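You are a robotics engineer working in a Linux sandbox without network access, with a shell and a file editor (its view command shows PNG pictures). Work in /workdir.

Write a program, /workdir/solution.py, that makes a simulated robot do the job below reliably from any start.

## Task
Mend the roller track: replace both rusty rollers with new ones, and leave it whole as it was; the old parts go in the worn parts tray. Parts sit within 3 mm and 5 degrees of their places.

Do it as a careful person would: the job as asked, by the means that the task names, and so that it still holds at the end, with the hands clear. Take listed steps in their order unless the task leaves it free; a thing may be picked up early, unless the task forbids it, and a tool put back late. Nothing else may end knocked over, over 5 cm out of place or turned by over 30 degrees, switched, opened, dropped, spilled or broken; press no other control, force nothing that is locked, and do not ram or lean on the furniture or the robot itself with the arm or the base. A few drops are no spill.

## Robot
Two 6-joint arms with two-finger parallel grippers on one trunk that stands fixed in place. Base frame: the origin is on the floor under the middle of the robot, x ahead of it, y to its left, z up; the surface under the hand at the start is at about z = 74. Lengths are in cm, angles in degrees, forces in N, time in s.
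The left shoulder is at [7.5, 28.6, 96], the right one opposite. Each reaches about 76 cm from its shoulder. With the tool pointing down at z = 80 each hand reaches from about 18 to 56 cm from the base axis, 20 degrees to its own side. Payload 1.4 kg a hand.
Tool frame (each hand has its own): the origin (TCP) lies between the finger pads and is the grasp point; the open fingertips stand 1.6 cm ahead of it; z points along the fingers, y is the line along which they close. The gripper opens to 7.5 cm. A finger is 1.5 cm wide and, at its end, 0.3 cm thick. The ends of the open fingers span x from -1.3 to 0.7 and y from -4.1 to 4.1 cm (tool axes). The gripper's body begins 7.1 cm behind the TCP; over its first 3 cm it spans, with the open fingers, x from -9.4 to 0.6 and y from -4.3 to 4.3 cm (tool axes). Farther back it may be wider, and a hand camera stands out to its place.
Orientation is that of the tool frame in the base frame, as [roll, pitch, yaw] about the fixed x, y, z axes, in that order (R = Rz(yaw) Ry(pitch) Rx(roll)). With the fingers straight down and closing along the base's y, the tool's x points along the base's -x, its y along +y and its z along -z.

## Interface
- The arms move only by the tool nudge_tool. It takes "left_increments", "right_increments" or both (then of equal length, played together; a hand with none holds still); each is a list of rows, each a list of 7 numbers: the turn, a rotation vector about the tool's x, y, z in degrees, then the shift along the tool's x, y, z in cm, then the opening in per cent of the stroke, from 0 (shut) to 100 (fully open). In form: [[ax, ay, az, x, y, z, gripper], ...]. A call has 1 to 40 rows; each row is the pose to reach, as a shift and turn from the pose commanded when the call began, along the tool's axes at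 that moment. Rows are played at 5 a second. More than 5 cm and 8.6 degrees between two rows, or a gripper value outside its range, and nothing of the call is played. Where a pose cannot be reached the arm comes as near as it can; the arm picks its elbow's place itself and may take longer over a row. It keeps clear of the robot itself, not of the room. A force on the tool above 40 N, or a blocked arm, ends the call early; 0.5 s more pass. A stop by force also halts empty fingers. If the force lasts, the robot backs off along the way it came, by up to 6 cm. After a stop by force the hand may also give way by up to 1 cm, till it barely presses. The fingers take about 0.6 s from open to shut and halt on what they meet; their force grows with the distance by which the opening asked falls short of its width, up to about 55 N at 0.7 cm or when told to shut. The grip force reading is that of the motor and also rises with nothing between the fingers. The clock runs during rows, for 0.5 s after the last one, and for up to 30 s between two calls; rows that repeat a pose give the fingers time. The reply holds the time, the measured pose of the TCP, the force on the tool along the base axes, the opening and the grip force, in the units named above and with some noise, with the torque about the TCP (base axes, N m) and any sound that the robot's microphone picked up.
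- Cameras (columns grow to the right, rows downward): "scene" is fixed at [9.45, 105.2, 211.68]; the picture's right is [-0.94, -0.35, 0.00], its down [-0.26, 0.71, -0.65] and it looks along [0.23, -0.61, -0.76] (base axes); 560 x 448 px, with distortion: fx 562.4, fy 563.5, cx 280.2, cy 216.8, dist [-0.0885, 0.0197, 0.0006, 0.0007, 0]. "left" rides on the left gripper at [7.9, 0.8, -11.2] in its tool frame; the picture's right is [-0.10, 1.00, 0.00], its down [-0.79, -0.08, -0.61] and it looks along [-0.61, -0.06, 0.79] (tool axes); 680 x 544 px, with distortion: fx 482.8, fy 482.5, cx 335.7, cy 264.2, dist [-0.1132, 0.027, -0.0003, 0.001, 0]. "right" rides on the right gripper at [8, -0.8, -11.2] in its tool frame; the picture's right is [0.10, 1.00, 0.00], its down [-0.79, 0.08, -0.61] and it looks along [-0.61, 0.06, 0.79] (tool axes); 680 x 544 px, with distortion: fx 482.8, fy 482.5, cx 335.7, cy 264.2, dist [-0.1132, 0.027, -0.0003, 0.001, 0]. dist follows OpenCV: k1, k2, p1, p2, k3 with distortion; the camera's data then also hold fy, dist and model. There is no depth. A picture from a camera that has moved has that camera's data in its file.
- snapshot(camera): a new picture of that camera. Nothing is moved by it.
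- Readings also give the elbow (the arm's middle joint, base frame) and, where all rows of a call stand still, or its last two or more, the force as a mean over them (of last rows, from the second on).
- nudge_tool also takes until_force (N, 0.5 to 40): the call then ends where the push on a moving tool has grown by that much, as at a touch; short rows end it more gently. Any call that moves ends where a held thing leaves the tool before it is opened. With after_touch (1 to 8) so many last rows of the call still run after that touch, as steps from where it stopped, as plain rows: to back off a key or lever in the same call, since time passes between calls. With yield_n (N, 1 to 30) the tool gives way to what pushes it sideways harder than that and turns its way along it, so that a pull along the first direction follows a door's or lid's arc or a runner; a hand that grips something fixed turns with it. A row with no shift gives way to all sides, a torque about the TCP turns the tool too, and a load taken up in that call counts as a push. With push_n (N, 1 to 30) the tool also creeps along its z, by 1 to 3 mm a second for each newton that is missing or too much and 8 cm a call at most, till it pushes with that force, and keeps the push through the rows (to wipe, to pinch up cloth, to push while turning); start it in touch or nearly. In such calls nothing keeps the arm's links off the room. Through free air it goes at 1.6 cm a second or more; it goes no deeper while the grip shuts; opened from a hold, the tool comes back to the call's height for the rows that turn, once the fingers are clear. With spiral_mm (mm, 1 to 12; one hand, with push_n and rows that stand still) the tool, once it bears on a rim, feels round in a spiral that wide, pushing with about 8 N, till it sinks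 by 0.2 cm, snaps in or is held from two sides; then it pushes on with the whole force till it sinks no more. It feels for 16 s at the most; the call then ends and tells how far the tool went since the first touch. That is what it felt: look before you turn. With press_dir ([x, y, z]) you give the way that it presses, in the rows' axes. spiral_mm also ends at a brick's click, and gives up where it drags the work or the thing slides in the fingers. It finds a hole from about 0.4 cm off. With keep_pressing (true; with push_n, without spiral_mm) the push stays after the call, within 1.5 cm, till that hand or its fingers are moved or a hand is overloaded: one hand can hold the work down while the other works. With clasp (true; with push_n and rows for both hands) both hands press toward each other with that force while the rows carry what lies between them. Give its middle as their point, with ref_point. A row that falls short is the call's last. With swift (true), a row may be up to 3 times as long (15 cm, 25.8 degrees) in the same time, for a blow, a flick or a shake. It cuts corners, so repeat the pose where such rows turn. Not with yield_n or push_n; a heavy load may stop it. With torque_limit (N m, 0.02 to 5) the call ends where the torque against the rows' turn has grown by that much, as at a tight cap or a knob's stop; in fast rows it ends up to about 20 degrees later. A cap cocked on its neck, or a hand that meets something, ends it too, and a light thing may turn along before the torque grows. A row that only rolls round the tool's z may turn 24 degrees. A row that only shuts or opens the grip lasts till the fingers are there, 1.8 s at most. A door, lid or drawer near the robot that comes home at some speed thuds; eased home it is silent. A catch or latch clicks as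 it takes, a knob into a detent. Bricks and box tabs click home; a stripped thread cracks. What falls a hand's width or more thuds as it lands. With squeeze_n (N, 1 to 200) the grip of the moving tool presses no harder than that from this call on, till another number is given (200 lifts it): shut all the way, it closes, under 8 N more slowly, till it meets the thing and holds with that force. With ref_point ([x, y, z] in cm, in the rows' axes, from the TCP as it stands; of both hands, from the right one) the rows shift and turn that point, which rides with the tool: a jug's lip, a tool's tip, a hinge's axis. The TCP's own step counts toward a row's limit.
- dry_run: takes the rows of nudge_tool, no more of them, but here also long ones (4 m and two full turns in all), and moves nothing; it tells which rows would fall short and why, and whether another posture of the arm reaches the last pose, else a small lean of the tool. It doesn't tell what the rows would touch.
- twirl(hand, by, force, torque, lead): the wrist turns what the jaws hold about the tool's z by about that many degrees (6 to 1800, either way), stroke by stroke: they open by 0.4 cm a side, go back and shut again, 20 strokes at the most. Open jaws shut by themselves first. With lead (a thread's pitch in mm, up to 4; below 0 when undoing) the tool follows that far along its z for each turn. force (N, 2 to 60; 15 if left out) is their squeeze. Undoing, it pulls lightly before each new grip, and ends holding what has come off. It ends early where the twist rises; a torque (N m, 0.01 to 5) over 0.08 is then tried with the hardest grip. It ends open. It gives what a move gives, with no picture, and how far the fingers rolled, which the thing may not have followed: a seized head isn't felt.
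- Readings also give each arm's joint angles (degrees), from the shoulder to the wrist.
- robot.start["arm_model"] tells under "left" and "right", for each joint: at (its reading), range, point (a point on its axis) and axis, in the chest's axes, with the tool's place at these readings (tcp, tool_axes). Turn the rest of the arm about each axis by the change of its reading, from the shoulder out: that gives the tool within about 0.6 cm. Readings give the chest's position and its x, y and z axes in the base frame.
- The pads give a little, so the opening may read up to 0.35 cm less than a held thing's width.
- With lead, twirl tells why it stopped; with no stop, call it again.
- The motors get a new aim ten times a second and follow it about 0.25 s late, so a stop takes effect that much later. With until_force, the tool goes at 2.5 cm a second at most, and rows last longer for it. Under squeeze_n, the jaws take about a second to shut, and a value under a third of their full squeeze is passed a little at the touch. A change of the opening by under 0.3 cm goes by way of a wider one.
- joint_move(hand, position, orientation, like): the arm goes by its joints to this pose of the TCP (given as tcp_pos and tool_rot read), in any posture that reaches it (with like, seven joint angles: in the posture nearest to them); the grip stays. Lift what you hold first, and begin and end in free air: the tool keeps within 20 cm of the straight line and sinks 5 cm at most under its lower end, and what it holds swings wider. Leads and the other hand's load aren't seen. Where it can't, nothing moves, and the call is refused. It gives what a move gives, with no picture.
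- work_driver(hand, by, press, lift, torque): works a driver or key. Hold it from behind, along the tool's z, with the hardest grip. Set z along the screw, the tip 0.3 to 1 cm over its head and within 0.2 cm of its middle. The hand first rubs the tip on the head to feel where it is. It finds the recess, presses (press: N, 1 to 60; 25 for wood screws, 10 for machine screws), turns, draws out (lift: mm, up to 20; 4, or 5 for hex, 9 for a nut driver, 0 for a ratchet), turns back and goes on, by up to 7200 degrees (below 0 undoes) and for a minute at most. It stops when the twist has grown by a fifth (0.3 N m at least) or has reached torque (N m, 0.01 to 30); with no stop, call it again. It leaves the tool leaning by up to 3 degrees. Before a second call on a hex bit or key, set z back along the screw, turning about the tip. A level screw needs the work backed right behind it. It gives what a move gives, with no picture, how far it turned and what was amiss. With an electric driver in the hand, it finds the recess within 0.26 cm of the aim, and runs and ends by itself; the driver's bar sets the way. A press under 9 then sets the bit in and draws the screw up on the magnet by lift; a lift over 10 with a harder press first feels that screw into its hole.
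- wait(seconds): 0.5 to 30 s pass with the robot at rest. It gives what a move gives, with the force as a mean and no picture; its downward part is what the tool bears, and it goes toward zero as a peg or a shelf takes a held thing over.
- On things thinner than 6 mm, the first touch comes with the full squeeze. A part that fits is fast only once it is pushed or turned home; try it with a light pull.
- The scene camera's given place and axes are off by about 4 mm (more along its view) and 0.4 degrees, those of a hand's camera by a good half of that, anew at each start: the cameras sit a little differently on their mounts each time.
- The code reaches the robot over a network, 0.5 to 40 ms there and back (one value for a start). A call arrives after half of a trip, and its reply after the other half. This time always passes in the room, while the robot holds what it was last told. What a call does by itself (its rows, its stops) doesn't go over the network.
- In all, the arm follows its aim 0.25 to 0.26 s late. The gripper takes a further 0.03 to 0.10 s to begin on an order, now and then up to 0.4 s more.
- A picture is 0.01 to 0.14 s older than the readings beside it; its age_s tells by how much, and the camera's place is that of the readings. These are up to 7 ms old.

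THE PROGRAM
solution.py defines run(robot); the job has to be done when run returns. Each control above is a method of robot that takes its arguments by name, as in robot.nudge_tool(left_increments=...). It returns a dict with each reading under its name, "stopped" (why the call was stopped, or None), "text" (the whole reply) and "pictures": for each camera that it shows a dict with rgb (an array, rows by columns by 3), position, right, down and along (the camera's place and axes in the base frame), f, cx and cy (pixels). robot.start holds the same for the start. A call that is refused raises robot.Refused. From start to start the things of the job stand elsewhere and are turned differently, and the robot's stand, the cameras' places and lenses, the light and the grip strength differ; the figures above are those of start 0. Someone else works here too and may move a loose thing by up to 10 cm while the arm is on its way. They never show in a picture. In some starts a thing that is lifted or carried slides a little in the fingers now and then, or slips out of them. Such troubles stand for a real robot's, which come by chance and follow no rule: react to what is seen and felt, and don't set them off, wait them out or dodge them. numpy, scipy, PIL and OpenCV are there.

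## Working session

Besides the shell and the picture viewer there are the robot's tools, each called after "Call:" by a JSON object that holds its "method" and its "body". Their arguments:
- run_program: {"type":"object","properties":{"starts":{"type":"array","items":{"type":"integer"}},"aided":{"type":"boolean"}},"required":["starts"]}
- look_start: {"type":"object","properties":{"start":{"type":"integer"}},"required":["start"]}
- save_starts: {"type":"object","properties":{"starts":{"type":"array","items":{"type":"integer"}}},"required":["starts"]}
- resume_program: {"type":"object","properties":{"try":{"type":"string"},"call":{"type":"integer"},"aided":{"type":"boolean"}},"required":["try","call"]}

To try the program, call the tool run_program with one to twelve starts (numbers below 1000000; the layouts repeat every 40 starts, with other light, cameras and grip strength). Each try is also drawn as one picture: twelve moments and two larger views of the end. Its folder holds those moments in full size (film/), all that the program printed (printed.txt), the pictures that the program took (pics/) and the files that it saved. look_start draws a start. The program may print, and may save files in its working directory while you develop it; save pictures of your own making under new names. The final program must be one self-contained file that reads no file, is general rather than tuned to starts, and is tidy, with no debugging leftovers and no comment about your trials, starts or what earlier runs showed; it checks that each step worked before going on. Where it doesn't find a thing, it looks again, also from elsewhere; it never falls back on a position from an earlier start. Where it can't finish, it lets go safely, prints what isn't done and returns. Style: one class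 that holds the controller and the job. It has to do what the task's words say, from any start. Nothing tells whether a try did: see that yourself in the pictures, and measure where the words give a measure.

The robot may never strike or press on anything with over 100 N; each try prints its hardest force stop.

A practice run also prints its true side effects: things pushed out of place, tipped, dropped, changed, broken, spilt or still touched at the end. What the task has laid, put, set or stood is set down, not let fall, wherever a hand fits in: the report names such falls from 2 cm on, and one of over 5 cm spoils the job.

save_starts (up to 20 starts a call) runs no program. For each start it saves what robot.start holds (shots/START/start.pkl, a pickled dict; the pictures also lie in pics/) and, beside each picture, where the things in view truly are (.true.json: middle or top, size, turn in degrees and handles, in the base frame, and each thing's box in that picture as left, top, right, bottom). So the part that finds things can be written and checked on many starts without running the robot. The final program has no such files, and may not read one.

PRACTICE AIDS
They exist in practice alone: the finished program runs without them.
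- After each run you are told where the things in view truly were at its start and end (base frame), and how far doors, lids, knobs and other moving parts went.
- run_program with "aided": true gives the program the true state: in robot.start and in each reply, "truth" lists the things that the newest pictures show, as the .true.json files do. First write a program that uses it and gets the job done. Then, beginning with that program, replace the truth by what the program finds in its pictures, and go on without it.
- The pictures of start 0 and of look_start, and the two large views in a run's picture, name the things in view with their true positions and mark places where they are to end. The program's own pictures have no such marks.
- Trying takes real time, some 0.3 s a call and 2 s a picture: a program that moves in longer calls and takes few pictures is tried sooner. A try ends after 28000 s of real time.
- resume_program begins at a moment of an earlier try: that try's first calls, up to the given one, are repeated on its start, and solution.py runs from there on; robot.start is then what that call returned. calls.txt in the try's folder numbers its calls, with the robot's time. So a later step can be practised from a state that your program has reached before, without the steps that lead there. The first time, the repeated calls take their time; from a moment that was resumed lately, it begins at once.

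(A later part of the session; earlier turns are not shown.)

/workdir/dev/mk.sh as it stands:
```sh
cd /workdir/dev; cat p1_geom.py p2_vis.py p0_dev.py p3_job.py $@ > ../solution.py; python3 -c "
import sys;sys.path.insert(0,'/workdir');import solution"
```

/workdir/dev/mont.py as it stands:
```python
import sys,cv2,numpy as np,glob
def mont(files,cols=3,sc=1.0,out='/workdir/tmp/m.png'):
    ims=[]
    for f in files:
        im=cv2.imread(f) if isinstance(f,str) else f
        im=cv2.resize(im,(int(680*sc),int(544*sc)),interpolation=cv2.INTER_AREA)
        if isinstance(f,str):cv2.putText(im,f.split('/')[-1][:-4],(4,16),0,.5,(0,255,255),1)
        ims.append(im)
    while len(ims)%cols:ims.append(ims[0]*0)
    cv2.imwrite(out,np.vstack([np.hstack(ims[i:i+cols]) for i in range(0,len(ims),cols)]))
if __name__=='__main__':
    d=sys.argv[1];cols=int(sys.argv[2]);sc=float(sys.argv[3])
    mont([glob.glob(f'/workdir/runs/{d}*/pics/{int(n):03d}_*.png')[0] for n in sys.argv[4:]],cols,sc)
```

```bash
cd /workdir/dev; sed -n 501,1002p p3_job.py
```

```text
    # ---- the rail

    def overview(self):
        """The scene camera's picture, and the track's pose in it."""
        view = make_view(self.robot.snapshot(camera='scene')['pictures']['scene'])
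        spread = np.array([2, 2, 0.4, 0.4, 0.4, 4])
        found = best_fit(view, track_model(self.slots, self.rails()), self.track, spread, (), 0.45, 5)
        log('  scene', gap(self.track, found.T), 'sup %.2f %d' % (found.support, found.count))  # DEV
        return view, found.T if found.support > 0.3 else None

    def map_bench(self):
        """Notes the clear bench that the scene camera shows, once its picture is lined up with the track."""
        view, seen = self.overview()
        if seen is not None:
            view.T = self.track @ inverse(seen) @ view.T
            self.note_bench(view)

    def free_spot(self, arm, part, grip, most=np.inf):
        """The handiest pose, if it costs no more than most, at which the hand can lay a part on clear bench.

        The rail is to lie near its seat, a roller where it cannot roll to the bench's edge and the right hand reaches it.
        """
        rail = part.paint == TEAL
        room = self.bench * ~within(GRID, self.track, (18.5, 11.9))
        if self.tray is not None:
            room *= ~within(GRID, self.tray, TRAY_HALF + 1.5)
        if self.loose_rail and not rail:
            room *= ~within(GRID, self.loose_rail.T, RAIL_HALF[:2] + 0.5)
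        wish = self.track @ rail_pose() if rail else flat(34, 5, BENCH_Z, 0)
        detour = np.abs(apply(inverse(wish), GRID)) @ [0.6, 0.3, 0] + 0.3 * np.maximum(GRID[..., 1] - wish[1, 3], 0)
        for hand in (arm, arm if rail else self.right):
            detour[np.linalg.norm(GRID[..., :2] - hand.points[0, :2], axis=2) > (55 if rail else 62)] = np.inf
        options = []
        for twist in range(-90, 90, 10):
            yaw = heading(wish[:3, 0]) + twist
            footprint, fingers, around = (share(room, stamp(yaw, half)) for half in (
                ((17.8, 1.9), (7, 3.2), (9, 4.5)) if rail else ((9.8, 3.0), (4.5, 5.4), (9, 7))))
            cost = np.where(footprint > 0.99, detour + 0.1 * abs(twist) + 150 * (1 - fingers) + 30 * (1 - around), np.inf)
            options += [(cost[i, j], yaw, *GRID[i, j]) for i, j in np.argwhere(cost < most)]
        tried = []
        for _, yaw, x, y, z in sorted(options):
            if len(tried) < 150 and (not tried or (np.abs(np.subtract(tried, (x, y, yaw))) @ [1, 1, 0.15]).min() > 3.5):
                tried.append((x, y, yaw))
                for T in (flat(x, y, z + part.top, yaw + half) for half in (0, 180)):
                    if self.room(arm, [T @ grip], part.width + 1.4, 10) > 4 and (
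                            rail or arm is self.right or self.plan(self.right, make_part(part.paint, T), [])[0] > 3):
                        log('  spot', _, T[:3, 3], heading(T[:3, 0]), inverse(self.track)[:2] @ T[:, 3])  # DEV
                        return T
        return None

    def find_spot(self, arm, part, grip):
        """Looks around the track till a good place to lay the part is known; at last any place will do, or None."""
        self.map_bench()
        places = ((0, -16), (0, 16), (-22, -12), (22, -16)) if part.paint == TEAL else ((-22, -16), (-24, 0), (0, -18))
        for k, (x, y) in enumerate(places):
            T = self.free_spot(arm, part, grip, 14 + 4 * k)
            if T is not None:
                return T
            self.look_over(arm, apply(self.track, (x, y, 0)))
        return self.free_spot(arm, part, grip)

    def take_rail(self):
        part = make_part(TEAL, self.track @ rail_pose(), rail_pose())
        arm, (_, T, grip) = self.best_hand(part, [])
        if self.find_spot(arm, part, grip) is None:
            raise Trouble('there is no room to lay the rail down')
        self.pick(arm, part, T, grip)
        self.loose_rail, part.seated = part, False
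        self.lift(arm, 4)

    def best_hand(self, part, goals):
        """The right hand if it has room enough, else the one that has more, with its plan."""
        best = None
        for arm in (self.right, self.left):
            plan = self.plan(arm, part, goals)
            if best is None or plan[0] > best[1][0] + 1.5:
                best = arm, plan
            if plan[0] > 3:
                break
        return best

    def set_down(self, arm, T):
        """Lowers the held part to this pose and lets what is under it take its weight; returns its pose then."""
        self.carry(arm, T, pose(1.0 * Z), step=1.5, hold=0, touch=True)
        arm.lift = 0.0
        self.carry(arm, T, pose(-0.4 * Z), step=0.35, touch=True)
        strain = np.clip(self.tool(arm)[2, 3] - self.aimed(arm)[2, 3], 0, 1)
        self.move(arm, shifted(self.aimed(arm), 0.7 * strain * Z), hold=1, touch=True)
        return self.tool(arm) @ inverse(arm.load.grip)

    def lay_aside(self, arm):
        """Lays the held part where a look from just above shows clear bench; if it hangs askew, the bench rights it."""
        part, seen = arm.load, None
        for _ in range(5):
            grip = grip_pose(part.grip[0, 3], part.grip[2, 3], np.clip(lean_of(part.grip), -3, 40))
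            T = self.free_spot(arm, part, grip)
            T = self.find_spot(arm, part, grip) if T is None else T
            if T is None:
                raise Trouble('there is no room to lay a part down')
            if seen is not None and mismatch(seen, T, 0.15) < 2.1:
                break
            self.travel(arm, shifted(T, 9 * Z) @ grip)
            view, seen = self.look(arm), T
            self.see_load(arm, view)
            self.bench[from_above(view, np.isin(view.label, (WOOD, RED, RUST)), 2) > 0.5] = 0
        else:
            raise Trouble('the bench is not clear where it seemed to be')
        part.grip = grip
        log('LAY', inverse(self.track)[:3] @ T[:, 3], heading(T[:3, 0]) - heading(self.track[:3, 0]))  # DEV
        self.carry(arm, T, pose(7 * Z), hold=0, touch=True)
        part.T, part.aside, part.setbacks = self.set_down(arm, T), True, 0
        self.stray = self.stray if part.paint == TEAL else part
        self.release(arm, part.width + 1.4)

    def put_back(self, arm):
        """Lowers the held part over where it was taken from till something bears it, and lets go."""
        part = arm.load
        self.travel(arm, shifted(part.T, 8 * Z) @ part.grip)
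        while self.tool(arm)[2, 3] - self.aimed(arm)[2, 3] < 0.9 and self.aimed(arm)[2, 3] > BENCH_Z + 1:
            self.move(arm, shifted(self.aimed(arm), -0.7 * Z), touch=True)
        self.release(arm, part.width + 1.4)

    def fetch_rail(self):
        part = self.loose_rail

        def spot(arm, view):
            poses = self.loose_parts(view, TEAL, part.T[:3, 3] if self.troubles else None)
            return poses[0] if poses else None

        place_rail(part, self.search('the rail', spot, part.T[:2, 3]))
        arm, (_, T, grip) = self.best_hand(part, [shifted(self.rail_goal(part), up * Z) for up in (0, 6)])
        self.pick(arm, part, T, grip)
        self.lift(arm, 4)

    def rail_goal(self, part):
        """The rail's seat; for one that is not the right way up, a pose on the rollers from which it tips over."""
        if part.on_side or part.upended:
            return self.track @ pose((0, 3, AXLE_Z + RADIUS + 1.5), turn(X, 62) @ part.home[:3, :3])
        return self.track @ part.home

    def tip_over(self, arm):
        """Gives the rail a quarter turn about its length."""
        part, goal = arm.load, self.rail_goal(arm.load)
        self.travel(arm, shifted(goal, 6 * Z) @ part.grip)
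        self.see_both(arm)
        log('TIP')  # DEV
        part.T, part.setbacks, part.fallen, part.upended = self.set_down(arm, goal), 0, True, False
        self.release(arm, part.width + 2.2)

    def seat_rail(self, arm):
        """Lowers the rail onto its two pins and presses it till it snaps home, which it does not do upside down."""
        part = arm.load
        seat = self.track @ part.home
        holes = np.outer([-PIN_X, PIN_X], X)

        def latched():
            return 'snap' in self.heard.split('pop')[-1]

        def height():
            off = apply(inverse(seat) @ self.track @ self.carried(arm), holes) - holes
            log('  holes', off.ravel())  # DEV
            return off[:, 2].max()

        self.travel(arm, seat @ pose(5.5 * Z) @ part.grip)
        for x, y in ((0, 0), (0, 0), (0.15, 0), (-0.15, 0), (0, 0.15), (0, -0.15)):
            aim, self.heard = seat @ pose((x, y, 0)), ''
            self.see_both(arm)
            self.carry(arm, aim, pose(3.0 * Z), step=1.0)
            self.see_both(arm)
            height()  # DEV
            self.carry(arm, aim, pose(0.9 * Z), step=0.5, hold=0, touch=True)
            arm.lift = 0.0
            self.carry(arm, aim, pose(0.4 * Z), step=0.2, touch=True)
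            if height() < 1.0:
                for press in (4, 8, 12, 16):
                    if not latched():
                        arm.lift = -press
                        self.carry(arm, seat, pose(0.2 * Z), pose(), step=0.2, touch=True)
                        height()  # DEV
                if latched() or self.sits(self.see_track(arm), TEAL, part.home):
                    break
            arm.lift = part.weight
            self.carry(arm, seat, pose(1.5 * Z), pose(4.5 * Z), step=0.8)
        else:
            raise Trouble('the rail does not go onto its pins')
        arm.lift, part.T = -3.0, seat
        self.carry(arm, seat, pose(), hold=0, touch=True)
        self.release(arm, part.width + 2.0)
        self.loose_rail = None
        if not (latched() and self.sits(self.see_track(arm), TEAL, part.home)):
            self.loose_rail, part.upended = part, part.fallen and 'snap' not in self.heard
            raise Trouble('the rail is not fast on its pins')

    # ---- the rollers

    def draw_out(self, arm, slot):
        """Raises the roller's near end over the bar and draws its far axle out from under the rail."""
        arm.lift = 0.8 * arm.load.weight
        self.carry(arm, self.track, slot_pose(slot, 9.05, 3.9, 6), slot_pose(slot, 8.95, 4.0, 13), step=0.45, hold=1,
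                   touch=True)
        self.back_out(arm, slot)

    def back_out(self, arm, slot):
        arm.lift = arm.load.weight
        self.carry(arm, self.track, slot_pose(slot, 6.8, 4.1, 13), step=0.45, hold=1, touch=True)
        if apply(self.carried(arm), -AXLE * X)[1] > BAR_IN - 0.2:
            raise Trouble('the roller does not come free')
        self.carry(arm, self.track, slot_pose(slot, 6.8, 8, 13), step=1.2)

    def take_roller(self, slot):
        """Draws a roller out and returns it. Where the right hand falls short, the left takes it and passes it on."""
        part, goals = make_part(self.slots[slot], self.track @ slot_pose(slot), slot_pose(slot)), self.slot_goals(slot)
        arm, (room, T, grip) = self.right, self.plan(self.right, part, goals + [self.tray_goal(self.lane)])
        if room < 0:
            room, _, other = self.plan(self.left, part, goals)
            if room > 3 and self.find_spot(self.left, part, other) is not None:
                arm, grip, part.setbacks = self.left, other, 2
        self.pick(arm, part, T, grip)
        self.slots[slot], part.slot, part.seated = None, slot, False
        self.draw_out(arm, slot)
        return part

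    def fetch_spare(self):
        poses = []

        def spot(arm, view):
            poses[:] = self.loose_parts(view, STEEL, self.spares_near if self.troubles else None)
            poses.sort(key=lambda T: apart(T[:3, 3], self.spares_near))
            return poses[0] if poses else None

        first = self.search('a new roller', spot, self.spares_near)
        parts = [make_part(STEEL, T) for T in poses if apart(T[:3, 3], first[:3, 3]) < 10]
        for part in parts:
            part.hemmed = any(other.T[0, 3] > part.T[0, 3] for other in parts)
        taken = self.take_loose(parts, True)
        self.spares_near = min(parts, key=lambda part: part is taken).T[:2, 3]

    def fetch_stray(self):
        """Picks up again the roller that was laid aside or lost; one that is nowhere to be seen is given up."""
        stray = self.stray

        def spot(arm, view):
            poses = self.loose_parts(view, stray.paint, None if stray.aside and not self.troubles else stray.T[:3, 3])
            poses = [T for T in poses if not self.in_tray(T)]
            return min(poses, key=lambda T: apart(T[:3, 3], stray.T[:3, 3]), default=None)

        try:
            stray.T = self.search('a stray roller', spot, stray.T[:2, 3])
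        except NotFound:
            self.stray = None
            raise
        x, y, z = max(apply(inverse(self.track) @ stray.T, [-AXLE * X, AXLE * X]), key=lambda tip: tip[1])
        slot = round(x / SPACING) + 2
        if slot in range(5) and self.slots[slot] is None and abs(y - AXLE) < 1.3 and abs(z - AXLE_Z) < 0.9:
            self.slots[slot], self.stray = stray.paint, None
            self.take_roller(slot)
        else:
            self.take_loose([make_part(stray.paint, stray.T)], not stray.aside)

    def take_loose(self, parts, may_pass):
        """Picks up the handiest of these like rollers and returns it; a new one is meant for the rightmost empty slot.

        If no hand can bring it to its goal, the other passes it on: by way of the bench, or else of a nearer slot.
        """
        empty = [slot for slot in range(5) if self.slots[slot] is None]
        routes = [(0, None, [self.tray_goal(self.lane)])] if parts[0].paint == RUST else [
            (0 if slot == empty[-1] else 4.5, slot, self.slot_goals(slot)) for slot in empty]
        options = []
        for part, (cost, slot, goals) in product(parts, routes + [(2.5, routes[-1][1], [])] * may_pass):
            arm, (room, T, grip) = self.best_hand(part, goals)
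            options.append((min(room, 5) - cost + 0.02 * T[0, 3], part, slot, not goals, arm, T, grip))
            log('option', part.T[:2, 3], cost, slot, arm.name, round(room, 1))  # DEV
        for worth, part, slot, passing, arm, T, grip in sorted(options, key=lambda option: -option[0]):
            if not passing or self.find_spot(arm, part, grip) is not None:
                break
        nearer = [k for k in self.worn if k < (slot or 0) and self.slots[k] == STEEL]
        if worth < 0.5 and nearer and not self.stray:
            self.take_roller(nearer[0]).slot = slot
            return None
        part.slot, part.setbacks = slot, 2 * passing
        self.pick(arm, part, T, grip)
        self.stray = None
        self.lift(arm, 5)
        return part

    def insert(self, arm):
        """Feels the far axle into its slot under the rail, swaying it from side to side, and lowers the near end."""
        part, slot = arm.load, arm.load.slot

        def tips():
            off = apply(self.see_both(arm), [-AXLE * X, AXLE * X]) - [(slot - 2) * SPACING, 0, 0]
            log('  tips', off.ravel())  # DEV
            return off

        self.travel(arm, self.track @ slot_pose(slot, 6.8, 9.5, 13) @ part.grip)
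        for z in (4.2, 4.35, 4.05, 4.5, 4.2):
            self.see_both(arm)
            if not 2 < lean_of(part.grip) < 47:
                raise Trouble('the roller has turned in the fingers')
            self.carry(arm, self.track, slot_pose(slot, 6.5, z + 0.5, 13), step=1.0)
            tips()
            sway = [slot_pose(slot, 7.45 + k / 30, z, 13) @ flat(0, 0, 0, 2.4 * np.sin(k * np.pi / 4)) for k in range(33)]
            self.carry(arm, self.track, *sway, slot_pose(slot, 8.9, z, 13), step=0.4, touch=True)
            if tips()[0, 1] > 8.3:
                arm.lift = 0.0
                self.carry(arm, self.track, slot_pose(slot, 9.1, 3.95, 12), slot_pose(slot, 9.15, 3.9, 6),
                           slot_pose(slot, 9.15), step=0.4, touch=True)
                if np.abs(tips()[:, 2] - AXLE_Z).max() < 0.45:
                    break
                self.draw_out(arm, slot)
            else:
                self.back_out(arm, slot)
        else:
            raise Trouble('the roller does not go into its slot')
        part.T, self.stray = self.track @ slot_pose(slot), part
        self.release(arm, part.width + 1.8)
        if not self.sits(self.see_track(arm), part.paint, slot_pose(slot)):
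            raise Trouble('the roller does not sit in its slot')
        self.slots[slot], self.stray = part.paint, None

    def in_tray(self, T):
        ends = apply(T, [-BODY * X, BODY * X])
        return within(ends, self.tray, TRAY_HALF).all() and ends[:, 2].max() < BENCH_Z + TRAY_RIM + 0.5

    def tray_goal(self, lane):
        return self.tray @ pose((0, lane, TRAY_FLOOR + RADIUS))

    def spot_tray(self, arm, view):
        T = tray_pose(view, self.tray)
        if T is not None:
            self.tray, arm.view = facing(T, arm.points[0] - T[:3, 3]), view
        return T

    def find_tray(self):
        """A picture of the whole tray from above."""
        self.search('the tray', self.spot_tray, (42, -40) if self.tray is None else self.tray[:2, 3], self.right)
        return self.right.view

    def check_tray(self):
        """Counts the rollers in the tray by the rust that it shows, and notes the middle of its widest free strip."""
        view = self.find_tray()
        rust = (from_above(view, view.label == RUST, 3.0) > 0.5) & within(GRID, self.tray, TRAY_HALF - 0.5)
        self.discarded, self.lane = round(rust.sum() * CELL ** 2 / (4 * RADIUS * BODY)), 3.8
        log('rust in tray', rust.sum() * CELL ** 2, self.discarded)  # DEV
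        if self.discarded + self.slots.count(RUST) < len(self.worn):
            self.stray = self.stray or make_part(RUST, self.tray)
        elif self.stray and self.stray.paint == RUST:
            self.stray = None
        if self.discarded:
            low, high = np.percentile(apply(inverse(self.tray), GRID[rust])[:, 1], [3, 97])
            self.lane = np.clip((high + TRAY_HALF[1] if low + high < 0 else low - TRAY_HALF[1]) / 2, -5, 5)

    def hover_over_tray(self, arm, lane):
        """Brings the held roller over its lane, and tells whether the tray is still there."""
        self.travel(arm, shifted(self.tray_goal(lane), 7.5 * Z) @ arm.load.grip)
        view = self.look(arm)
        self.see_load(arm, view)
        seen = tray_pose(view, self.tray)
        if seen is None or not within(seen[:3, 3], self.tray, (4.5, 2.6)):
            return False
        self.tray = self.tray @ pose(apply(inverse(self.tray), seen[:3, 3]) * Y)
        return True

    def discard(self, arm):
        part, lane = arm.load, self.lane
        if not self.hover_over_tray(arm, lane):
            self.find_tray()
            self.hover_over_tray(arm, lane)
        goal = self.tray_goal(lane)
        self.carry(arm, goal, pose(6 * Z), hold=0, touch=True)
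        if self.set_down(arm, goal)[2, 3] > goal[2, 3] + 1.8:
            self.lift(arm, 7)
            self.lane = -lane
            raise Trouble('the roller met something in the tray')
        self.release(arm, part.width + 1.0)
        self.lane = None

    # ---- the job

    def survey(self):
        """Finds the track and its rusty rollers; the scene camera tells its heading better than a hand's does."""
        slots = slot_paints(self.find_track(self.right), self.track)
        for slot in range(5):
            if slots[slot] is None:
                view = self.look_over(self.right, (self.track @ slot_pose(slot))[:3, 3])
                slots[slot] = slot_paints(view, self.track)[slot]
        if None in slots:
            raise Trouble('not all rollers of the track can be made out')
        self.slots, self.worn = slots, [slot for slot, paint in enumerate(slots) if paint == RUST]
        view = self.find_track(self.right)
        seen, from_afar = self.track, self.overview()[1]
        if from_afar is not None:
            self.track = flat(*seen[:3, 3], heading(from_afar[:3, 0]))
            self.anchor(self.right, view, seen)
            self.bench[:] = 0
            self.note_bench(view)
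        log('slots', self.slots)  # DEV

    def inspect(self):
        """The flaws that a last look at the track shows, and a second look from over the doubtful part bears out."""
        seats = [(f'roller {slot + 1}', STEEL, slot_pose(slot)) for slot in range(5)]
        seats += [(f'the {name} rail', TEAL, rail_pose(side)) for name, side in (('near', NEAR), ('far', FAR))]
        view, flaws = self.find_track(self.right), []
        for name, paint, seat in seats:
            if not self.sits(view, paint, seat):
                self.look_over(self.right, (self.track @ seat)[:3, 3])
                if not self.sits(self.see_track(self.right), paint, seat):
                    flaws.append(name + ' does not sit in its place')
        return flaws

    def next_step(self):
        """Does what the state of things calls for; False when nothing is left to do."""
        if self.slots is None:
            self.survey()
            return True
        arm = next((arm for arm in self.arms if arm.load), None)
        mended = self.slots == [STEEL] * 5
        lost = [hand for hand in ([arm] if arm else self.arms) if not hand.levelled]
        if lost:
            self.find_track(lost[0])
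        elif arm and (arm.load.setbacks > 1 or arm.load.paint == TEAL and not mended):
            self.lay_aside(arm)
        elif arm and (arm.load.on_side or arm.load.upended):
            self.tip_over(arm)
        elif arm:
            {TEAL: self.seat_rail, RUST: self.discard, STEEL: self.insert}[arm.load.paint](arm)
        elif self.lane is None:
            self.check_tray()
        elif self.stray:
            self.fetch_stray()
        elif self.loose_rail and (mended or not self.loose_rail.aside):
            self.fetch_rail()
        elif not mended and not self.loose_rail:
            self.take_rail()
        elif RUST in self.slots:
            self.take_roller(self.slots.index(RUST))
        elif None in self.slots:
            self.fetch_spare()
        else:
            return False
        return True

    def recover(self):
        """Notes a part that has left the fingers, and brings empty hands up."""
        for arm in self.arms:
            part = arm.load
            if part and self.width(arm) < part.width - 0.8:
                part.T, part.fallen = self.tool(arm) @ inverse(part.grip), True
                arm.load, arm.lift = None, 0.0
                self.stray = self.stray if part.paint == TEAL else part
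                self.lane = None if part.paint == RUST else self.lane
            elif part:
                part.setbacks += 1
            if not arm.load and self.tool(arm)[2, 3] < CROSSING_Z - 1:
                self.set_fingers(arm, min(7.5, self.width(arm) + 1.5))
                self.move(arm, above(self.aimed(arm), 6), step=1.5)

    def attempt(self, step, *args):
        """What the step returns, or the trouble that ended it."""
        try:
            return step(*args)
        except Trouble as trouble:
            print('Trouble:', trouble)
            log('TROUBLE', trouble)  # DEV
            self.troubles += 4 if isinstance(trouble, NotFound) else 1
            if step != self.recover:
                self.attempt(self.recover)
            return trouble

    def undone(self):
        if self.slots is None:
            return ['the track was not made out']
        names = {RUST: 'still holds a rusty roller', None: 'is empty'}
        left = [f'slot {slot + 1} {names[paint]}' for slot, paint in enumerate(self.slots) if paint != STEEL]
        left += ['not every rusty roller is in the tray'] * (self.discarded < len(self.worn))
        return left + ['the near rail is off'] * (self.loose_rail is not None)

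    def mend(self):
        for _ in range(MOST_STEPS):
            if self.troubles >= MOST_TROUBLES or not self.attempt(self.next_step):
                break
        for arm in self.arms:
            for step in (self.lay_aside, self.put_back, self.put_back):
                if arm.load:
                    self.attempt(step, arm)
        flaws = self.undone() or self.attempt(self.inspect)
        for arm in self.arms:
            self.attempt(self.park, arm)
        if isinstance(flaws, Trouble):
            flaws = ['the last look at the track failed']
        print('Not done: ' + '; '.join(flaws) if flaws else 'The track is mended and the rusty rollers are in the tray.')
        print('END', self.reading['t'], len(shown), self.troubles)  # DEV


def run(robot):
    robot = Recorder(robot)  # DEV
    try:  # DEV
        mender = TrackMender(robot); robot.arm_fault(mender); mender.mend()  # DEV
    finally:  # DEV
        robot.save()  # DEV
    return  # DEV
    TrackMender(robot).mend()
```

```bash
cd /workdir/dev; echo "R1M R2M S1M S2M S2L S1L R1L" > fault.txt; sh mk.sh; cat sm.py
```

```text
# compact summary of runs
import sys,glob,re
for d in sorted(sum([glob.glob('/workdir/runs/'+a+('' if 'start' in a else '*')) for a in sys.argv[1:]],[]),key=lambda d:(d.split('_')[0],int(d.split('start')[1]))):
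    out=[]
    for l in open(d+'/dev.txt'):
        v=[float(x) for x in re.findall(r'-?\d+\.?\d*(?:e-?\d+)?',l)]
        if l.startswith('PICK'): out.append(' '+l.split()[1][0]+{1:'T',2:'R',7:'S'}[int(v[0])]+'%d'%-round(v[-1]))
        elif l.startswith('  tips'): out.append('' if v[1]<7.2 else 'x(%.1f)'%v[2] if v[1]<8.3 else '+' if v[5]>6 else '=')
        elif l.startswith('  holes'): out.append('' if max(v[2],v[5])>2.3 else 'x' if max(v[2],v[5])>1 else '.')
        elif l.startswith('HEARD'): out.append('['+l[6:].rsplit(' ',1)[0]+']')
        elif l.startswith('TROUBLE'): out.append(' !'+l[8:48].strip()+'! ')
        elif l.startswith('STOPPED') and 'injected' not in l: out.append(' '+l.strip()[:150])
        elif l.startswith('FAULT'): out.append('<'+l.split()[1]+'>')
        elif l.startswith('DROP'): out.append(' DROP%s'%[round(a,1) for a in v])
        elif l.startswith('search') and 'None' in l: out.append('?')
        elif l.startswith('LAY'): out.append('(lay %.0f,%.0f)'%tuple(v[:2]))
    print(d.split('/')[-1],''.join(out)[:700])
```

Call:
{"method": "run_program", "body": {"starts": [80,81,82,83,84,85,86,87]}}

```text
start 80: the program ran to its end; ended at 428 s after 181 calls; force stops 0; side effects: none; picture: runs/022_start80/film.png
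truly, at the start (base frame, cm): track frame middle [49.2, -9.4, 77.0], turned -91.0 degrees; track roller middle [49.5, 3.8, 77.8], turned -91.0 degrees; track roller middle [40.3, 25.2, 76.8], turned -14.0 degrees; track roller middle [49.2, -9.4, 77.8], turned -91.0 degrees; track roller middle [46.7, 23.5, 76.8], turned -14.0 degrees; track roller middle [48.9, -22.6, 77.8], turned -91.0 degrees; guide rail middle [40.3, -9.1, 79.8], turned -91.0 degrees; guide rail middle [58.0, -9.6, 79.8], turned -91.0 degrees; rusty roller middle [49.4, -2.8, 77.8], turned -91.0 degrees; rusty roller middle [49.0, -16.0, 77.8], turned -91.0 degrees; worn parts tray top [45.9, -44.0, 74.4], turned -99.0 degrees; worn parts tray middle [45.9, -44.0, 76.0], turned -99.0 degrees; roller rest middle [49.9, 22.7, 75.6], turned -14.0 degrees
truly, at the end (base frame, cm): track frame middle [49.2, -9.4, 77.0], turned -91.0 degrees; track roller middle [49.5, 3.8, 77.8], turned -91.0 degrees; track roller middle [49.0, -16.0, 77.8], turned -91.0 degrees; track roller middle [49.2, -9.4, 77.8], turned -91.0 degrees; track roller middle [49.4, -2.8, 77.8], turned 89.0 degrees; track roller middle [48.9, -22.6, 77.8], turned -91.0 degrees; guide rail middle [40.3, -9.1, 79.8], turned -92.0 degrees; guide rail middle [58.0, -9.6, 79.8], turned -91.0 degrees; rusty roller middle [44.5, -47.8, 76.4], turned -99.0 degrees; rusty roller middle [45.6, -40.8, 76.4], turned -99.0 degrees; worn parts tray top [45.9, -44.0, 74.4], turned -99.0 degrees; worn parts tray middle [45.9, -44.0, 76.0], turned -99.0 degrees; roller rest middle [49.7, 22.6, 75.6], turned -14.0 degrees
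Trouble: the right arm stopped: injected
Trouble: the part is not where it was
The track is mended and the rusty rollers are in the tray.
END 427.5 51 2

start 81: the program ran to its end; ended at 338 s after 152 calls; force stops 0; side effects: none; picture: runs/022_start81/film.png
truly, at the start (base frame, cm): track frame middle [37.3, 2.5, 77.0], turned -104.0 degrees; track roller middle [40.6, 15.3, 77.8], turned -104.0 degrees; track roller middle [33.5, 39.3, 76.8], turned 12.0 degrees; track roller middle [37.3, 2.5, 77.8], turned -104.0 degrees; track roller middle [40.0, 40.7, 76.8], turned 12.0 degrees; track roller middle [34.1, -10.3, 77.8], turned -104.0 degrees; guide rail middle [28.8, 4.7, 79.8], turned -104.0 degrees; guide rail middle [45.9, 0.3, 79.8], turned -104.0 degrees; rusty roller middle [39.0, 8.9, 77.8], turned -104.0 degrees; rusty roller middle [35.7, -3.9, 77.8], turned -104.0 degrees; worn parts tray top [37.8, -34.1, 74.4], turned -82.0 degrees; roller rest middle [43.3, 41.4, 75.6], turned 12.0 degrees; worn parts tray middle [37.8, -34.1, 76.0], turned -82.0 degrees
truly, at the end (base frame, cm): track frame middle [37.3, 2.5, 77.0], turned -104.0 degrees; track roller middle [40.6, 15.2, 77.8], turned -104.0 degrees; track roller middle [39.1, 8.8, 77.8], turned -104.0 degrees; track roller middle [37.3, 2.4, 77.8], turned -104.0 degrees; track roller middle [35.8, -3.9, 77.8], turned -104.0 degrees; track roller middle [34.1, -10.4, 77.8], turned -104.0 degrees; guide rail middle [28.8, 4.7, 79.8], turned -104.0 degrees; guide rail middle [45.9, 0.3, 79.8], turned -104.0 degrees; rusty roller middle [37.1, -38.0, 76.4], turned -81.0 degrees; rusty roller middle [35.7, -31.1, 76.4], turned -81.0 degrees; worn parts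 tray top [37.8, -34.1, 74.4], turned -82.0 degrees; worn parts tray middle [37.8, -34.1, 76.0], turned -82.0 degrees; roller rest middle [42.9, 41.4, 75.6], turned 13.0 degrees
Trouble: the left arm stopped: injected
The track is mended and the rusty rollers are in the tray.
END 338.3 45 1

start 82: the program ran to its end; ended at 375 s after 177 calls; force stops 0; side effects: none; picture: runs/022_start82/film.png
truly, at the start (base frame, cm): track frame middle [34.0, -6.6, 77.0], turned -93.0 degrees; track roller middle [34.6, 6.6, 77.8], turned -93.0 degrees; track roller middle [28.5, 23.4, 76.8], turned 22.0 degrees; track roller middle [34.0, -6.6, 77.8], turned -93.0 degrees; track roller middle [34.6, 25.8, 76.8], turned 22.0 degrees; track roller middle [33.4, -19.7, 77.8], turned -93.0 degrees; guide rail middle [25.1, -6.2, 79.8], turned -93.0 degrees; guide rail middle [42.8, -7.0, 79.8], turned -93.0 degrees; rusty roller middle [34.3, 0.0, 77.8], turned -93.0 degrees; rusty roller middle [33.7, -13.2, 77.8], turned -93.0 degrees; worn parts tray top [39.6, -40.0, 74.4], turned -102.0 degrees; roller rest middle [37.7, 27.1, 75.6], turned 22.0 degrees; worn parts tray middle [39.6, -40.0, 76.0], turned -102.0 degrees; leaflet middle [71.0, -2.9, 87.3], turned -107.0 degrees
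truly, at the end (base frame, cm): track frame middle [34.0, -6.6, 77.0], turned -93.0 degrees; track roller middle [34.6, 6.7, 77.8], turned -93.0 degrees; track roller middle [34.4, 0.0, 77.8], turned 88.0 degrees; track roller middle [34.0, -6.5, 77.8], turned -93.0 degrees; track roller middle [33.8, -13.1, 77.8], turned 87.0 degrees; track roller middle [33.4, -19.7, 77.8], turned -93.0 degrees; guide rail middle [25.1, -6.2, 79.8], turned -92.0 degrees; guide rail middle [42.8, -7.0, 79.8], turned -93.0 degrees; rusty roller middle [38.5, -44.1, 76.4], turned -102.0 degrees; rusty roller middle [39.4, -37.0, 76.4], turned -102.0 degrees; worn parts tray top [39.7, -40.0, 74.4], turned -102.0 degrees; worn parts tray middle [39.7, -40.0, 76.0], turned -102.0 degrees; roller rest middle [37.5, 27.0, 75.6], turned 22.0 degrees
Trouble: the left arm stopped: injected
The track is mended and the rusty rollers are in the tray.
END 374.5 52 1

start 83: the program ran to its end; ended at 370 s after 173 calls; force stops 0; side effects: none; picture: runs/022_start83/film.png
truly, at the start (base frame, cm): track frame middle [50.5, -14.8, 77.0], turned -95.0 degrees; track roller middle [51.7, -1.7, 77.8], turned -95.0 degrees; track roller middle [46.0, 25.2, 76.8], turned -14.0 degrees; track roller middle [50.5, -14.8, 77.8], turned -95.0 degrees; track roller middle [52.4, 23.6, 76.8], turned -14.0 degrees; track roller middle [49.3, -28.0, 77.8], turned -95.0 degrees; guide rail middle [41.7, -14.0, 79.8], turned -95.0 degrees; guide rail middle [59.3, -15.6, 79.8], turned -95.0 degrees; rusty roller middle [51.1, -8.3, 77.8], turned -95.0 degrees; rusty roller middle [49.9, -21.4, 77.8], turned -95.0 degrees; worn parts tray top [50.0, -47.6, 74.4], turned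 -115.0 degrees; worn parts tray middle [50.0, -47.6, 76.0], turned -115.0 degrees; roller rest middle [55.7, 22.8, 75.6], turned -14.0 degrees
truly, at the end (base frame, cm): track frame middle [50.5, -14.8, 77.0], turned -95.0 degrees; track roller middle [51.7, -1.7, 77.8], turned -95.0 degrees; track roller middle [51.2, -8.3, 77.8], turned -96.0 degrees; track roller middle [50.5, -14.9, 77.8], turned -95.0 degrees; track roller middle [49.9, -21.4, 77.8], turned -95.0 degrees; track roller middle [49.3, -28.0, 77.8], turned -95.0 degrees; guide rail middle [41.7, -14.0, 79.8], turned -96.0 degrees; guide rail middle [59.3, -15.6, 79.8], turned -95.0 degrees; rusty roller middle [48.0, -50.9, 76.4], turned -114.0 degrees; rusty roller middle [51.1, -44.7, 76.4], turned -114.0 degrees; worn parts tray top [50.0, -47.6, 74.4], turned -115.0 degrees; worn parts tray middle [50.0, -47.6, 76.0], turned -115.0 degrees; roller rest middle [55.6, 22.8, 75.6], turned -14.0 degrees
Trouble: the right arm stopped: injected
The track is mended and the rusty rollers are in the tray.
END 369.7 49 1

start 84: the program ran to its end; ended at 338 s after 153 calls; force stops 0; side effects: none; picture: runs/022_start84/film.png
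truly, at the start (base frame, cm): track frame middle [44.2, -17.9, 77.0], turned -107.0 degrees; track roller middle [48.0, -5.3, 77.8], turned -107.0 degrees; track roller middle [25.4, 19.7, 76.8], turned -8.0 degrees; track roller middle [44.2, -17.9, 77.8], turned -107.0 degrees; track roller middle [32.0, 18.8, 76.8], turned -8.0 degrees; track roller middle [40.4, -30.5, 77.8], turned -107.0 degrees; guide rail middle [35.7, -15.3, 79.8], turned -107.0 degrees; guide rail middle [52.7, -20.5, 79.8], turned -107.0 degrees; rusty roller middle [46.1, -11.6, 77.8], turned -107.0 degrees; rusty roller middle [42.3, -24.2, 77.8], turned -107.0 degrees; worn parts tray top [52.8, -50.1, 74.4], turned -74.0 degrees; roller rest middle [35.3, 18.3, 75.6], turned -8.0 degrees; worn parts tray middle [52.8, -50.1, 76.0], turned -74.0 degrees
truly, at the end (base frame, cm): track frame middle [44.2, -17.9, 77.0], turned -107.0 degrees; track roller middle [48.0, -5.2, 77.8], turned -107.0 degrees; track roller middle [46.2, -11.6, 77.8], turned 73.0 degrees; track roller middle [44.2, -17.9, 77.8], turned -107.0 degrees; track roller middle [42.2, -24.2, 77.8], turned -107.0 degrees; track roller middle [40.4, -30.5, 77.8], turned -107.0 degrees; guide rail middle [35.7, -15.3, 79.8], turned -107.0 degrees; guide rail middle [52.7, -20.5, 79.8], turned -107.0 degrees; rusty roller middle [53.7, -53.9, 76.4], turned -72.0 degrees; rusty roller middle [51.7, -46.8, 76.4], turned -72.0 degrees; worn parts tray top [52.8, -50.2, 74.4], turned -73.0 degrees; roller rest middle [35.1, 18.2, 75.6], turned -8.0 degrees; worn parts tray middle [52.8, -50.2, 76.0], turned -73.0 degrees; short stem middle [48.2, 72.2, 76.4], turned -90.0 degrees
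Trouble: the right arm stopped: injected
The track is mended and the rusty rollers are in the tray.
END 337.9 45 1

start 85: the program ran to its end; ended at 328 s after 147 calls; force stops 0; side effects: none; picture: runs/022_start85/film.png
truly, at the start (base frame, cm): track frame middle [41.8, -3.4, 77.0], turned -77.0 degrees; track roller middle [39.0, 9.5, 77.8], turned -77.0 degrees; track roller middle [31.9, 27.2, 76.8], turned 12.0 degrees; track roller middle [41.8, -3.4, 77.8], turned -77.0 degrees; track roller middle [38.4, 28.5, 76.8], turned 12.0 degrees; track roller middle [44.7, -16.3, 77.8], turned -77.0 degrees; guide rail middle [33.2, -5.4, 79.8], turned -77.0 degrees; guide rail middle [50.5, -1.5, 79.8], turned -77.0 degrees; rusty roller middle [40.4, 3.0, 77.8], turned -77.0 degrees; rusty roller middle [43.3, -9.9, 77.8], turned -77.0 degrees; worn parts tray top [39.4, -34.9, 74.4], turned -81.0 degrees; worn parts tray middle [39.4, -34.9, 76.0], turned -81.0 degrees; roller rest middle [41.7, 29.2, 75.6], turned 12.0 degrees
truly, at the end (base frame, cm): track frame middle [41.8, -3.4, 77.0], turned -77.0 degrees; track roller middle [39.0, 9.4, 77.8], turned -77.0 degrees; track roller middle [40.4, 3.0, 77.8], turned 103.0 degrees; track roller middle [41.9, -3.5, 77.8], turned -77.0 degrees; track roller middle [43.4, -9.8, 77.8], turned 103.0 degrees; track roller middle [44.7, -16.4, 77.8], turned -77.0 degrees; guide rail middle [33.2, -5.4, 79.8], turned -77.0 degrees; guide rail middle [50.5, -1.5, 79.8], turned -77.0 degrees; rusty roller middle [39.4, -39.0, 76.4], turned -81.0 degrees; rusty roller middle [38.3, -31.9, 76.4], turned -81.0 degrees; worn parts tray top [39.4, -34.9, 74.4], turned -81.0 degrees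; worn parts tray middle [39.4, -34.9, 76.0], turned -81.0 degrees; roller rest middle [41.3, 29.2, 75.6], turned 12.0 degrees
Trouble: the left arm stopped: injected
The track is mended and the rusty rollers are in the tray.
END 328.5 42 1

start 86: the program ran to its end; ended at 657 s after 259 calls; force stops 0; side effects: none; picture: runs/022_start86/film.png
truly, at the start (base frame, cm): track frame middle [36.0, -6.0, 77.0], turned -74.0 degrees; track roller middle [32.3, 6.6, 77.8], turned -74.0 degrees; track roller middle [34.3, 31.8, 76.8], turned -7.0 degrees; track roller middle [36.0, -6.0, 77.8], turned -74.0 degrees; track roller middle [40.9, 31.1, 76.8], turned -7.0 degrees; track roller middle [39.8, -18.7, 77.8], turned -74.0 degrees; guide rail middle [27.5, -8.5, 79.8], turned -74.0 degrees; guide rail middle [44.5, -3.5, 79.8], turned -74.0 degrees; rusty roller middle [34.2, 0.3, 77.8], turned -74.0 degrees; rusty roller middle [37.9, -12.4, 77.8], turned -74.0 degrees; worn parts tray top [35.9, -40.9, 74.4], turned -108.0 degrees; worn parts tray middle [35.9, -40.9, 76.0], turned -108.0 degrees; roller rest middle [44.2, 30.7, 75.6], turned -7.0 degrees
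truly, at the end (base frame, cm): track frame middle [36.0, -6.0, 77.0], turned -74.0 degrees; track roller middle [32.3, 6.6, 77.8], turned -74.0 degrees; track roller middle [37.8, -12.4, 77.8], turned -74.0 degrees; track roller middle [36.0, -6.1, 77.8], turned -74.0 degrees; track roller middle [39.8, -18.7, 77.8], turned -74.0 degrees; guide rail middle [55.1, -13.2, 75.2], turned -84.0 degrees; guide rail middle [44.5, -3.5, 79.8], turned -74.0 degrees; rusty roller middle [33.6, -44.3, 76.4], turned -108.0 degrees; rusty roller middle [36.3, -37.9, 76.4], turned -108.0 degrees; worn parts tray top [35.9, -40.9, 74.4], turned -108.0 degrees; worn parts tray middle [35.9, -40.9, 76.0], turned -108.0 degrees; roller rest middle [44.5, 30.5, 75.6], turned -6.0 degrees
Trouble: the left arm stopped: injected
Trouble: a new roller was not found
Trouble: a new roller was not found
Trouble: a new roller was not found
Not done: slot 2 is empty; the near rail is off
END 657.3 96 13

start 87: the program ran to its end; ended at 369 s after 169 calls; force stops 0; side effects: none; picture: runs/022_start87/film.png
truly, at the start (base frame, cm): track frame middle [53.4, -11.1, 77.0], turned -99.0 degrees; track roller middle [55.4, 1.9, 77.8], turned -99.0 degrees; track roller middle [46.9, 24.6, 76.8], turned 2.0 degrees; track roller middle [53.4, -11.1, 77.8], turned -99.0 degrees; track roller middle [53.5, 24.8, 76.8], turned 2.0 degrees; track roller middle [51.4, -24.1, 77.8], turned -99.0 degrees; guide rail middle [44.6, -9.8, 79.8], turned -99.0 degrees; guide rail middle [62.1, -12.4, 79.8], turned -99.0 degrees; rusty roller middle [54.4, -4.6, 77.8], turned -99.0 degrees; rusty roller middle [52.4, -17.6, 77.8], turned -99.0 degrees; worn parts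 tray top [51.7, -43.1, 74.4], turned -92.0 degrees; roller rest middle [56.9, 25.0, 75.6], turned 2.0 degrees; worn parts tray middle [51.7, -43.1, 76.0], turned -92.0 degrees
truly, at the end (base frame, cm): track frame middle [53.4, -11.1, 77.0], turned -99.0 degrees; track roller middle [55.4, 1.9, 77.8], turned -99.0 degrees; track roller middle [54.5, -4.6, 77.8], turned 81.0 degrees; track roller middle [53.4, -11.1, 77.8], turned -99.0 degrees; track roller middle [52.5, -17.7, 77.8], turned 81.0 degrees; track roller middle [51.4, -24.2, 77.8], turned -99.0 degrees; guide rail middle [44.6, -9.8, 79.8], turned -98.0 degrees; guide rail middle [62.1, -12.4, 79.8], turned -99.0 degrees; rusty roller middle [50.6, -46.9, 76.4], turned -93.0 degrees; rusty roller middle [51.7, -40.1, 76.4], turned -93.0 degrees; worn parts tray top [51.7, -43.1, 74.4], turned -92.0 degrees; worn parts tray middle [51.7, -43.1, 76.0], turned -92.0 degrees; roller rest middle [57.0, 25.1, 75.6], turned 3.0 degrees
Trouble: the right arm stopped: injected
The track is mended and the rusty rollers are in the tray.
END 368.8 48 1
```

```bash
cd /workdir/dev; python3 sm.py 022; grep -n -E "DROP|TROUBLE|search|HEARD|PICK|option" ../runs/022_start86/dev.txt | head -60; cat mv.py
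```

```text
022_start80 <S1M> rT20[pop](lay 0,-17) rR30 rR30 rS39 DROP[-22.8, -4.8, 16.9] !the right arm stopped: injected!  lS30(lay -32,-16) rS30 !the part is not where it was!  rS30+= rS35+= rT20.[snap].
022_start81 <S2L> rT20[pop](lay 4,19) rR25 rR20 lS30+= lS30 DROP[-5.5, -1.3, 10.8] !the left arm stopped: injected!  rS35+= rT20..[snap].
022_start82 <S2M> rT20[pop](lay -0,17) rR25 rR25 lS30+= lS20 DROP[-23.3, -2.4, 16.3] !the left arm stopped: injected!  rS39(lay 53,7) rS30+= rT20...[snap].
022_start83 <S2L> rT20[pop](lay 14,-16) rR30 rR30 lS30(lay -23,-14) rS30 DROP[6.1, -1.6, 8.9] !the right arm stopped: injected!  rS30+= lS39+= rT20.[snap].
022_start84 <R2M> rT20[pop](lay 0,-16) rR30 rR30 DROP[16.1, 10.9, 13.2] !the right arm stopped: injected!  rR30 rS30+= lS39+= rT8.[snap].
022_start85 <S2L> rT20[pop](lay 2,-16) rR30 rR25 lS39+= lS30 DROP[-5.2, -1.6, 10.4] !the left arm stopped: injected!  rS30+= rT20.[snap].
022_start86 <S1M> rT20[pop](lay 12,17) rR25 rR25 lS30 DROP[-32.4, 1.7, 16.5][thud] !the left arm stopped: injected!  lS30(lay -28,-2) rS25+=??????????????????? !a new roller was not found! ??????????????????? !a new roller was not found! ??????????????????? !a new roller was not found! 
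022_start87 <S2M> rT20[pop](lay 0,-17) rR35 rR30 lS30(lay -24,-20) rS30 DROP[-13.7, -9.2, 13.9] !the right arm stopped: injected!  rS35+= lS39+= rT20.[snap].
8:search the track 1 (42, -6) [36.23 -6.19 74.  ]
14:search the track 2 [36.23 -6.19] [36.23 -6.19 74.  ]
22:search the track 3 [36.23 -6.19] [36.23 -6.19 74.  ]
26:search the tray 4 (42, -40) [ 35.5 -41.   74. ]
31:PICK right 1 [27.76 -8.68 79.8 ] -73.61310688205877 [3.7 0.  0.9] -20.0
37:HEARD pop 47.0
49:PICK right 2 [34.37  0.15 77.8 ] -163.61310688205876 [0.  0.  0.3] -25.0
68:search the tray 12 [ 35.4  -41.29] [ 35.5 -41.5  74. ]
70:PICK right 2 [ 38.09 -12.52  77.8 ] -163.61310688205876 [0.  0.  0.3] -25.0
89:search the tray 16 [ 35.55 -41.35] [ 35.5 -41.5  74. ]
106:search a new roller 17 [36. 28.] [34.2  32.12 76.56]
107:option [34.2  32.12] 4.5 1 left 8.0
108:option [34.2  32.12] 0 3 left 1.6
109:option [34.2  32.12] 2.5 3 left 8.0
110:option [40.73 31.32] 4.5 1 left 8.0
111:option [40.73 31.32] 0 3 left -8.0
112:option [40.73 31.32] 2.5 3 left 8.0
118:PICK left 7 [40.73 31.32 76.49] -97.3465927787754 [0.  0.  0.3] -29.999999999999996
126:DROP [-32.35   1.72  16.48]
127:HEARD thud 173.1
129:TROUBLE the left arm stopped: injected
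150:search a stray roller 23 [28.78 25.26] [34.5  32.05 76.3 ]
165:search a stray roller 24 [34.5  32.05] [34.51 32.48 76.29]
166:option [34.51 32.48] 4.5 1 left 8.0
167:option [34.51 32.48] 0 3 left 1.6
168:option [34.51 32.48] 2.5 3 left 8.0
174:PICK left 7 [34.51 32.48 76.29] -96.13805940933109 [0.  0.  0.3] -29.999999999999996
215:search a stray roller 31 [26.37 20.53] [26.41 21.29 76.06]
216:option [26.41 21.29] 4.5 1 right 6.1
217:option [26.41 21.29] 0 3 right 6.1
218:PICK right 7 [26.41 21.29 76.06] -120.65966184127004 [0.  0.  0.3] -25.0
247:search a new roller 39 [34.2  32.12] None
249:search a new roller 40 (38, 33) None
251:search a new roller 41 (25, 33) None
253:search a new roller 42 (51, 33) None
268:search a new roller 43 (38, 11) None
274:search a new roller 44 (25, 11) None
276:search a new roller 45 (38, 55) None
278:search a new roller 46 (25, 55) None
291:search a new roller 47 (51, 11) None
293:search a new roller 48 (51, 55) None
309:search a new roller 49 (38, -11) None
321:search a new roller 50 (25, -11) None
335:search a new roller 51 (51, -11) None
350:search a new roller 52 (38, -33) None
356:search a new roller 53 (25, -33) None
371:search a new roller 54 (51, -33) None
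375:search a new roller 55 (38, -55) None
379:search a new roller 56 (25, -55) None
382:search a new roller 57 (51, -55) None
383:TROUBLE a new roller was not found
397:search a new roller 58 [34.2  32.12] None
409:search a new roller 59 (38, 33) None
415:search a new roller 60 (25, 33) None
418:search a new roller 61 (51, 33) None
432:search a new roller 62 (38, 11) None
445:search a new roller 63 (25, 11) [57.39 -0.34 77.13]
456:search a new roller 64 [57.39 -0.34] None
459:search a new roller 65 (38, 55) None
461:search a new roller 66 (25, 55) None
import sys,glob
from mont import mont
d=glob.glob(f'/workdir/runs/{sys.argv[1]}*')[0]
mont([f'{d}/v{int(n):03d}.jpg' for n in sys.argv[4:]],int(sys.argv[2]),float(sys.argv[3]))
```

View /workdir/runs/022_start86/film.png

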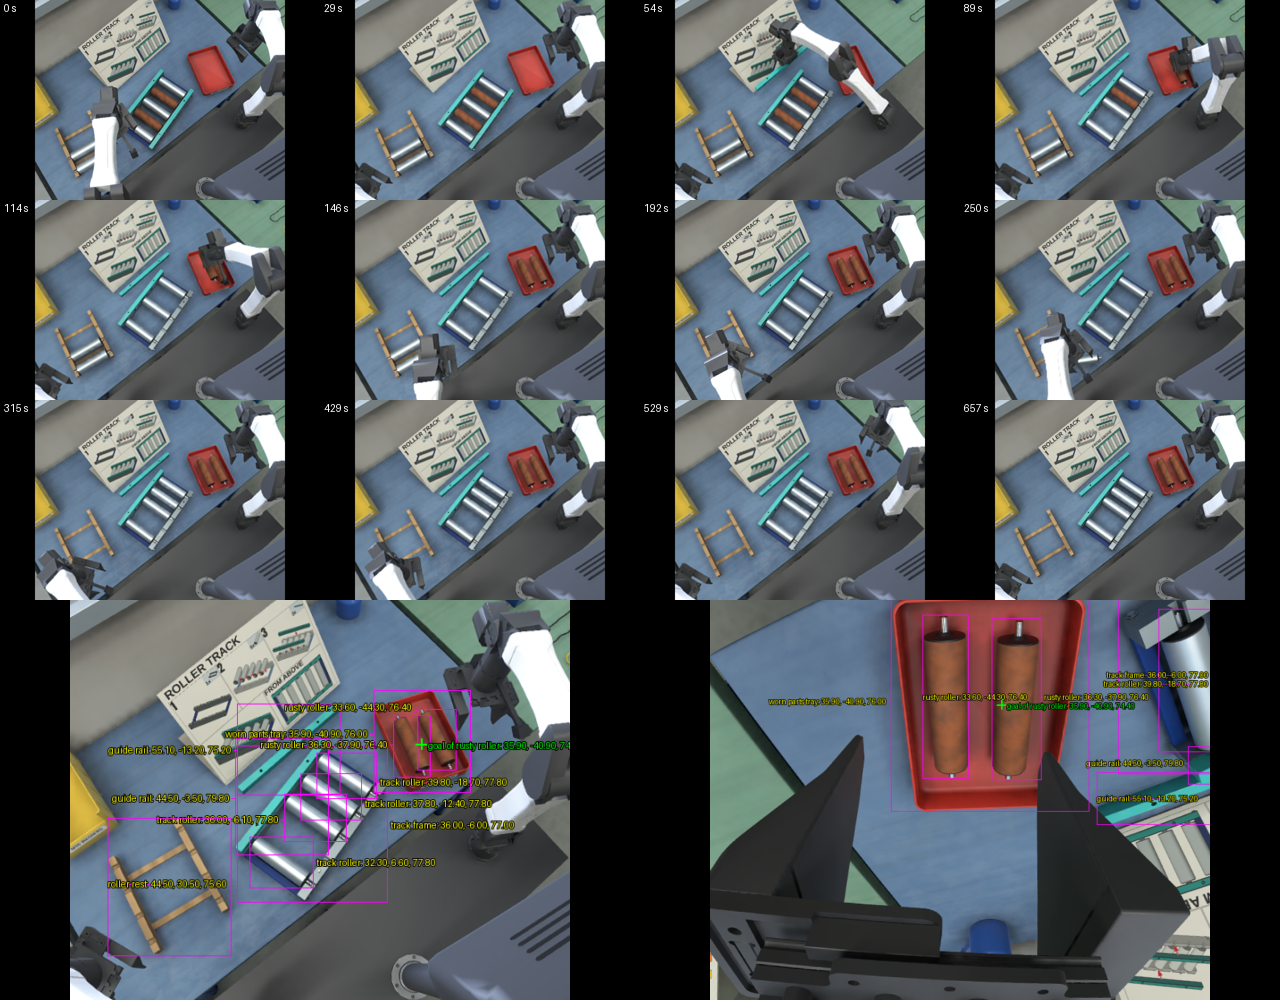

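```bash
cd /workdir/dev; python3 mv.py 022_start86 3 0.6 23 31 41 44 46 50; sed -n 118,131p ../runs/022_start86/dev.txt | cut -c1-170
```

```text
PICK left 7 [40.73 31.32 76.49] -97.3465927787754 [0.  0.  0.3] -29.999999999999996
  move l t 159.3 at [40.69 31.35 84.11] off [-0.04  0.02 -0.18  0.01  0.21  0.07] F [0.1, -0.9, -0.6] w 6.19
  part 21 [40.59 31.75 76.58] [-0.13  0.43  0.09  0.28 -0.04  0.68] sup 0.99 74 [0.21 0.01 0.07 0.01 1.1  0.19]
  move l t 160.7 at [40.63 31.78 80.44] off [ 0.04  0.04 -0.04 -0.18  0.23  0.19] F [-0.9, 0.3, -0.1] w 6.19
  part 22 [40.61 31.75 76.56] [ 0.02 -0.   -0.02  0.   -0.    0.05] sup 1.00 72 [0.21 0.01 0.04 0.01 0.54 0.12]
  move l t 162.4 at [40.61 31.76 76.77] off [-0.    0.02 -0.09 -0.17  0.32  0.19] F [0.8, 0.4, 1.0] w 6.19
  move l t 166.0 at [40.41 31.86 81.75] off [-0.2   0.12 -0.11  0.04  0.38  0.14] F [0.3, 0.3, -3.2] w 3.95
  spot 23.650504541397094 [26.5 19.5 76. ] 70.0 [-27.39  -2.09]
DROP [-32.35   1.72  16.48]
HEARD thud 173.1
STOPPED 173.1 [28.84 25.21 90.33] [-32.21   1.77  16.33] 7 injected
TROUBLE the left arm stopped: injected
  move l t 176.0 at [22.26 23.05 95.19] off [ 0.13 -0.02  0.19 -0.17 -0.45 -0.6 ] F [0.4, -0.1, -0.1] w 7.5
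  part 23 [32.25  6.73 77.11] [-0.75  0.73  0.51 -0.01  0.01  0.38] sup 0.91 49 [0.14 0.2  0.33 0.01 1.56 0.86]
```

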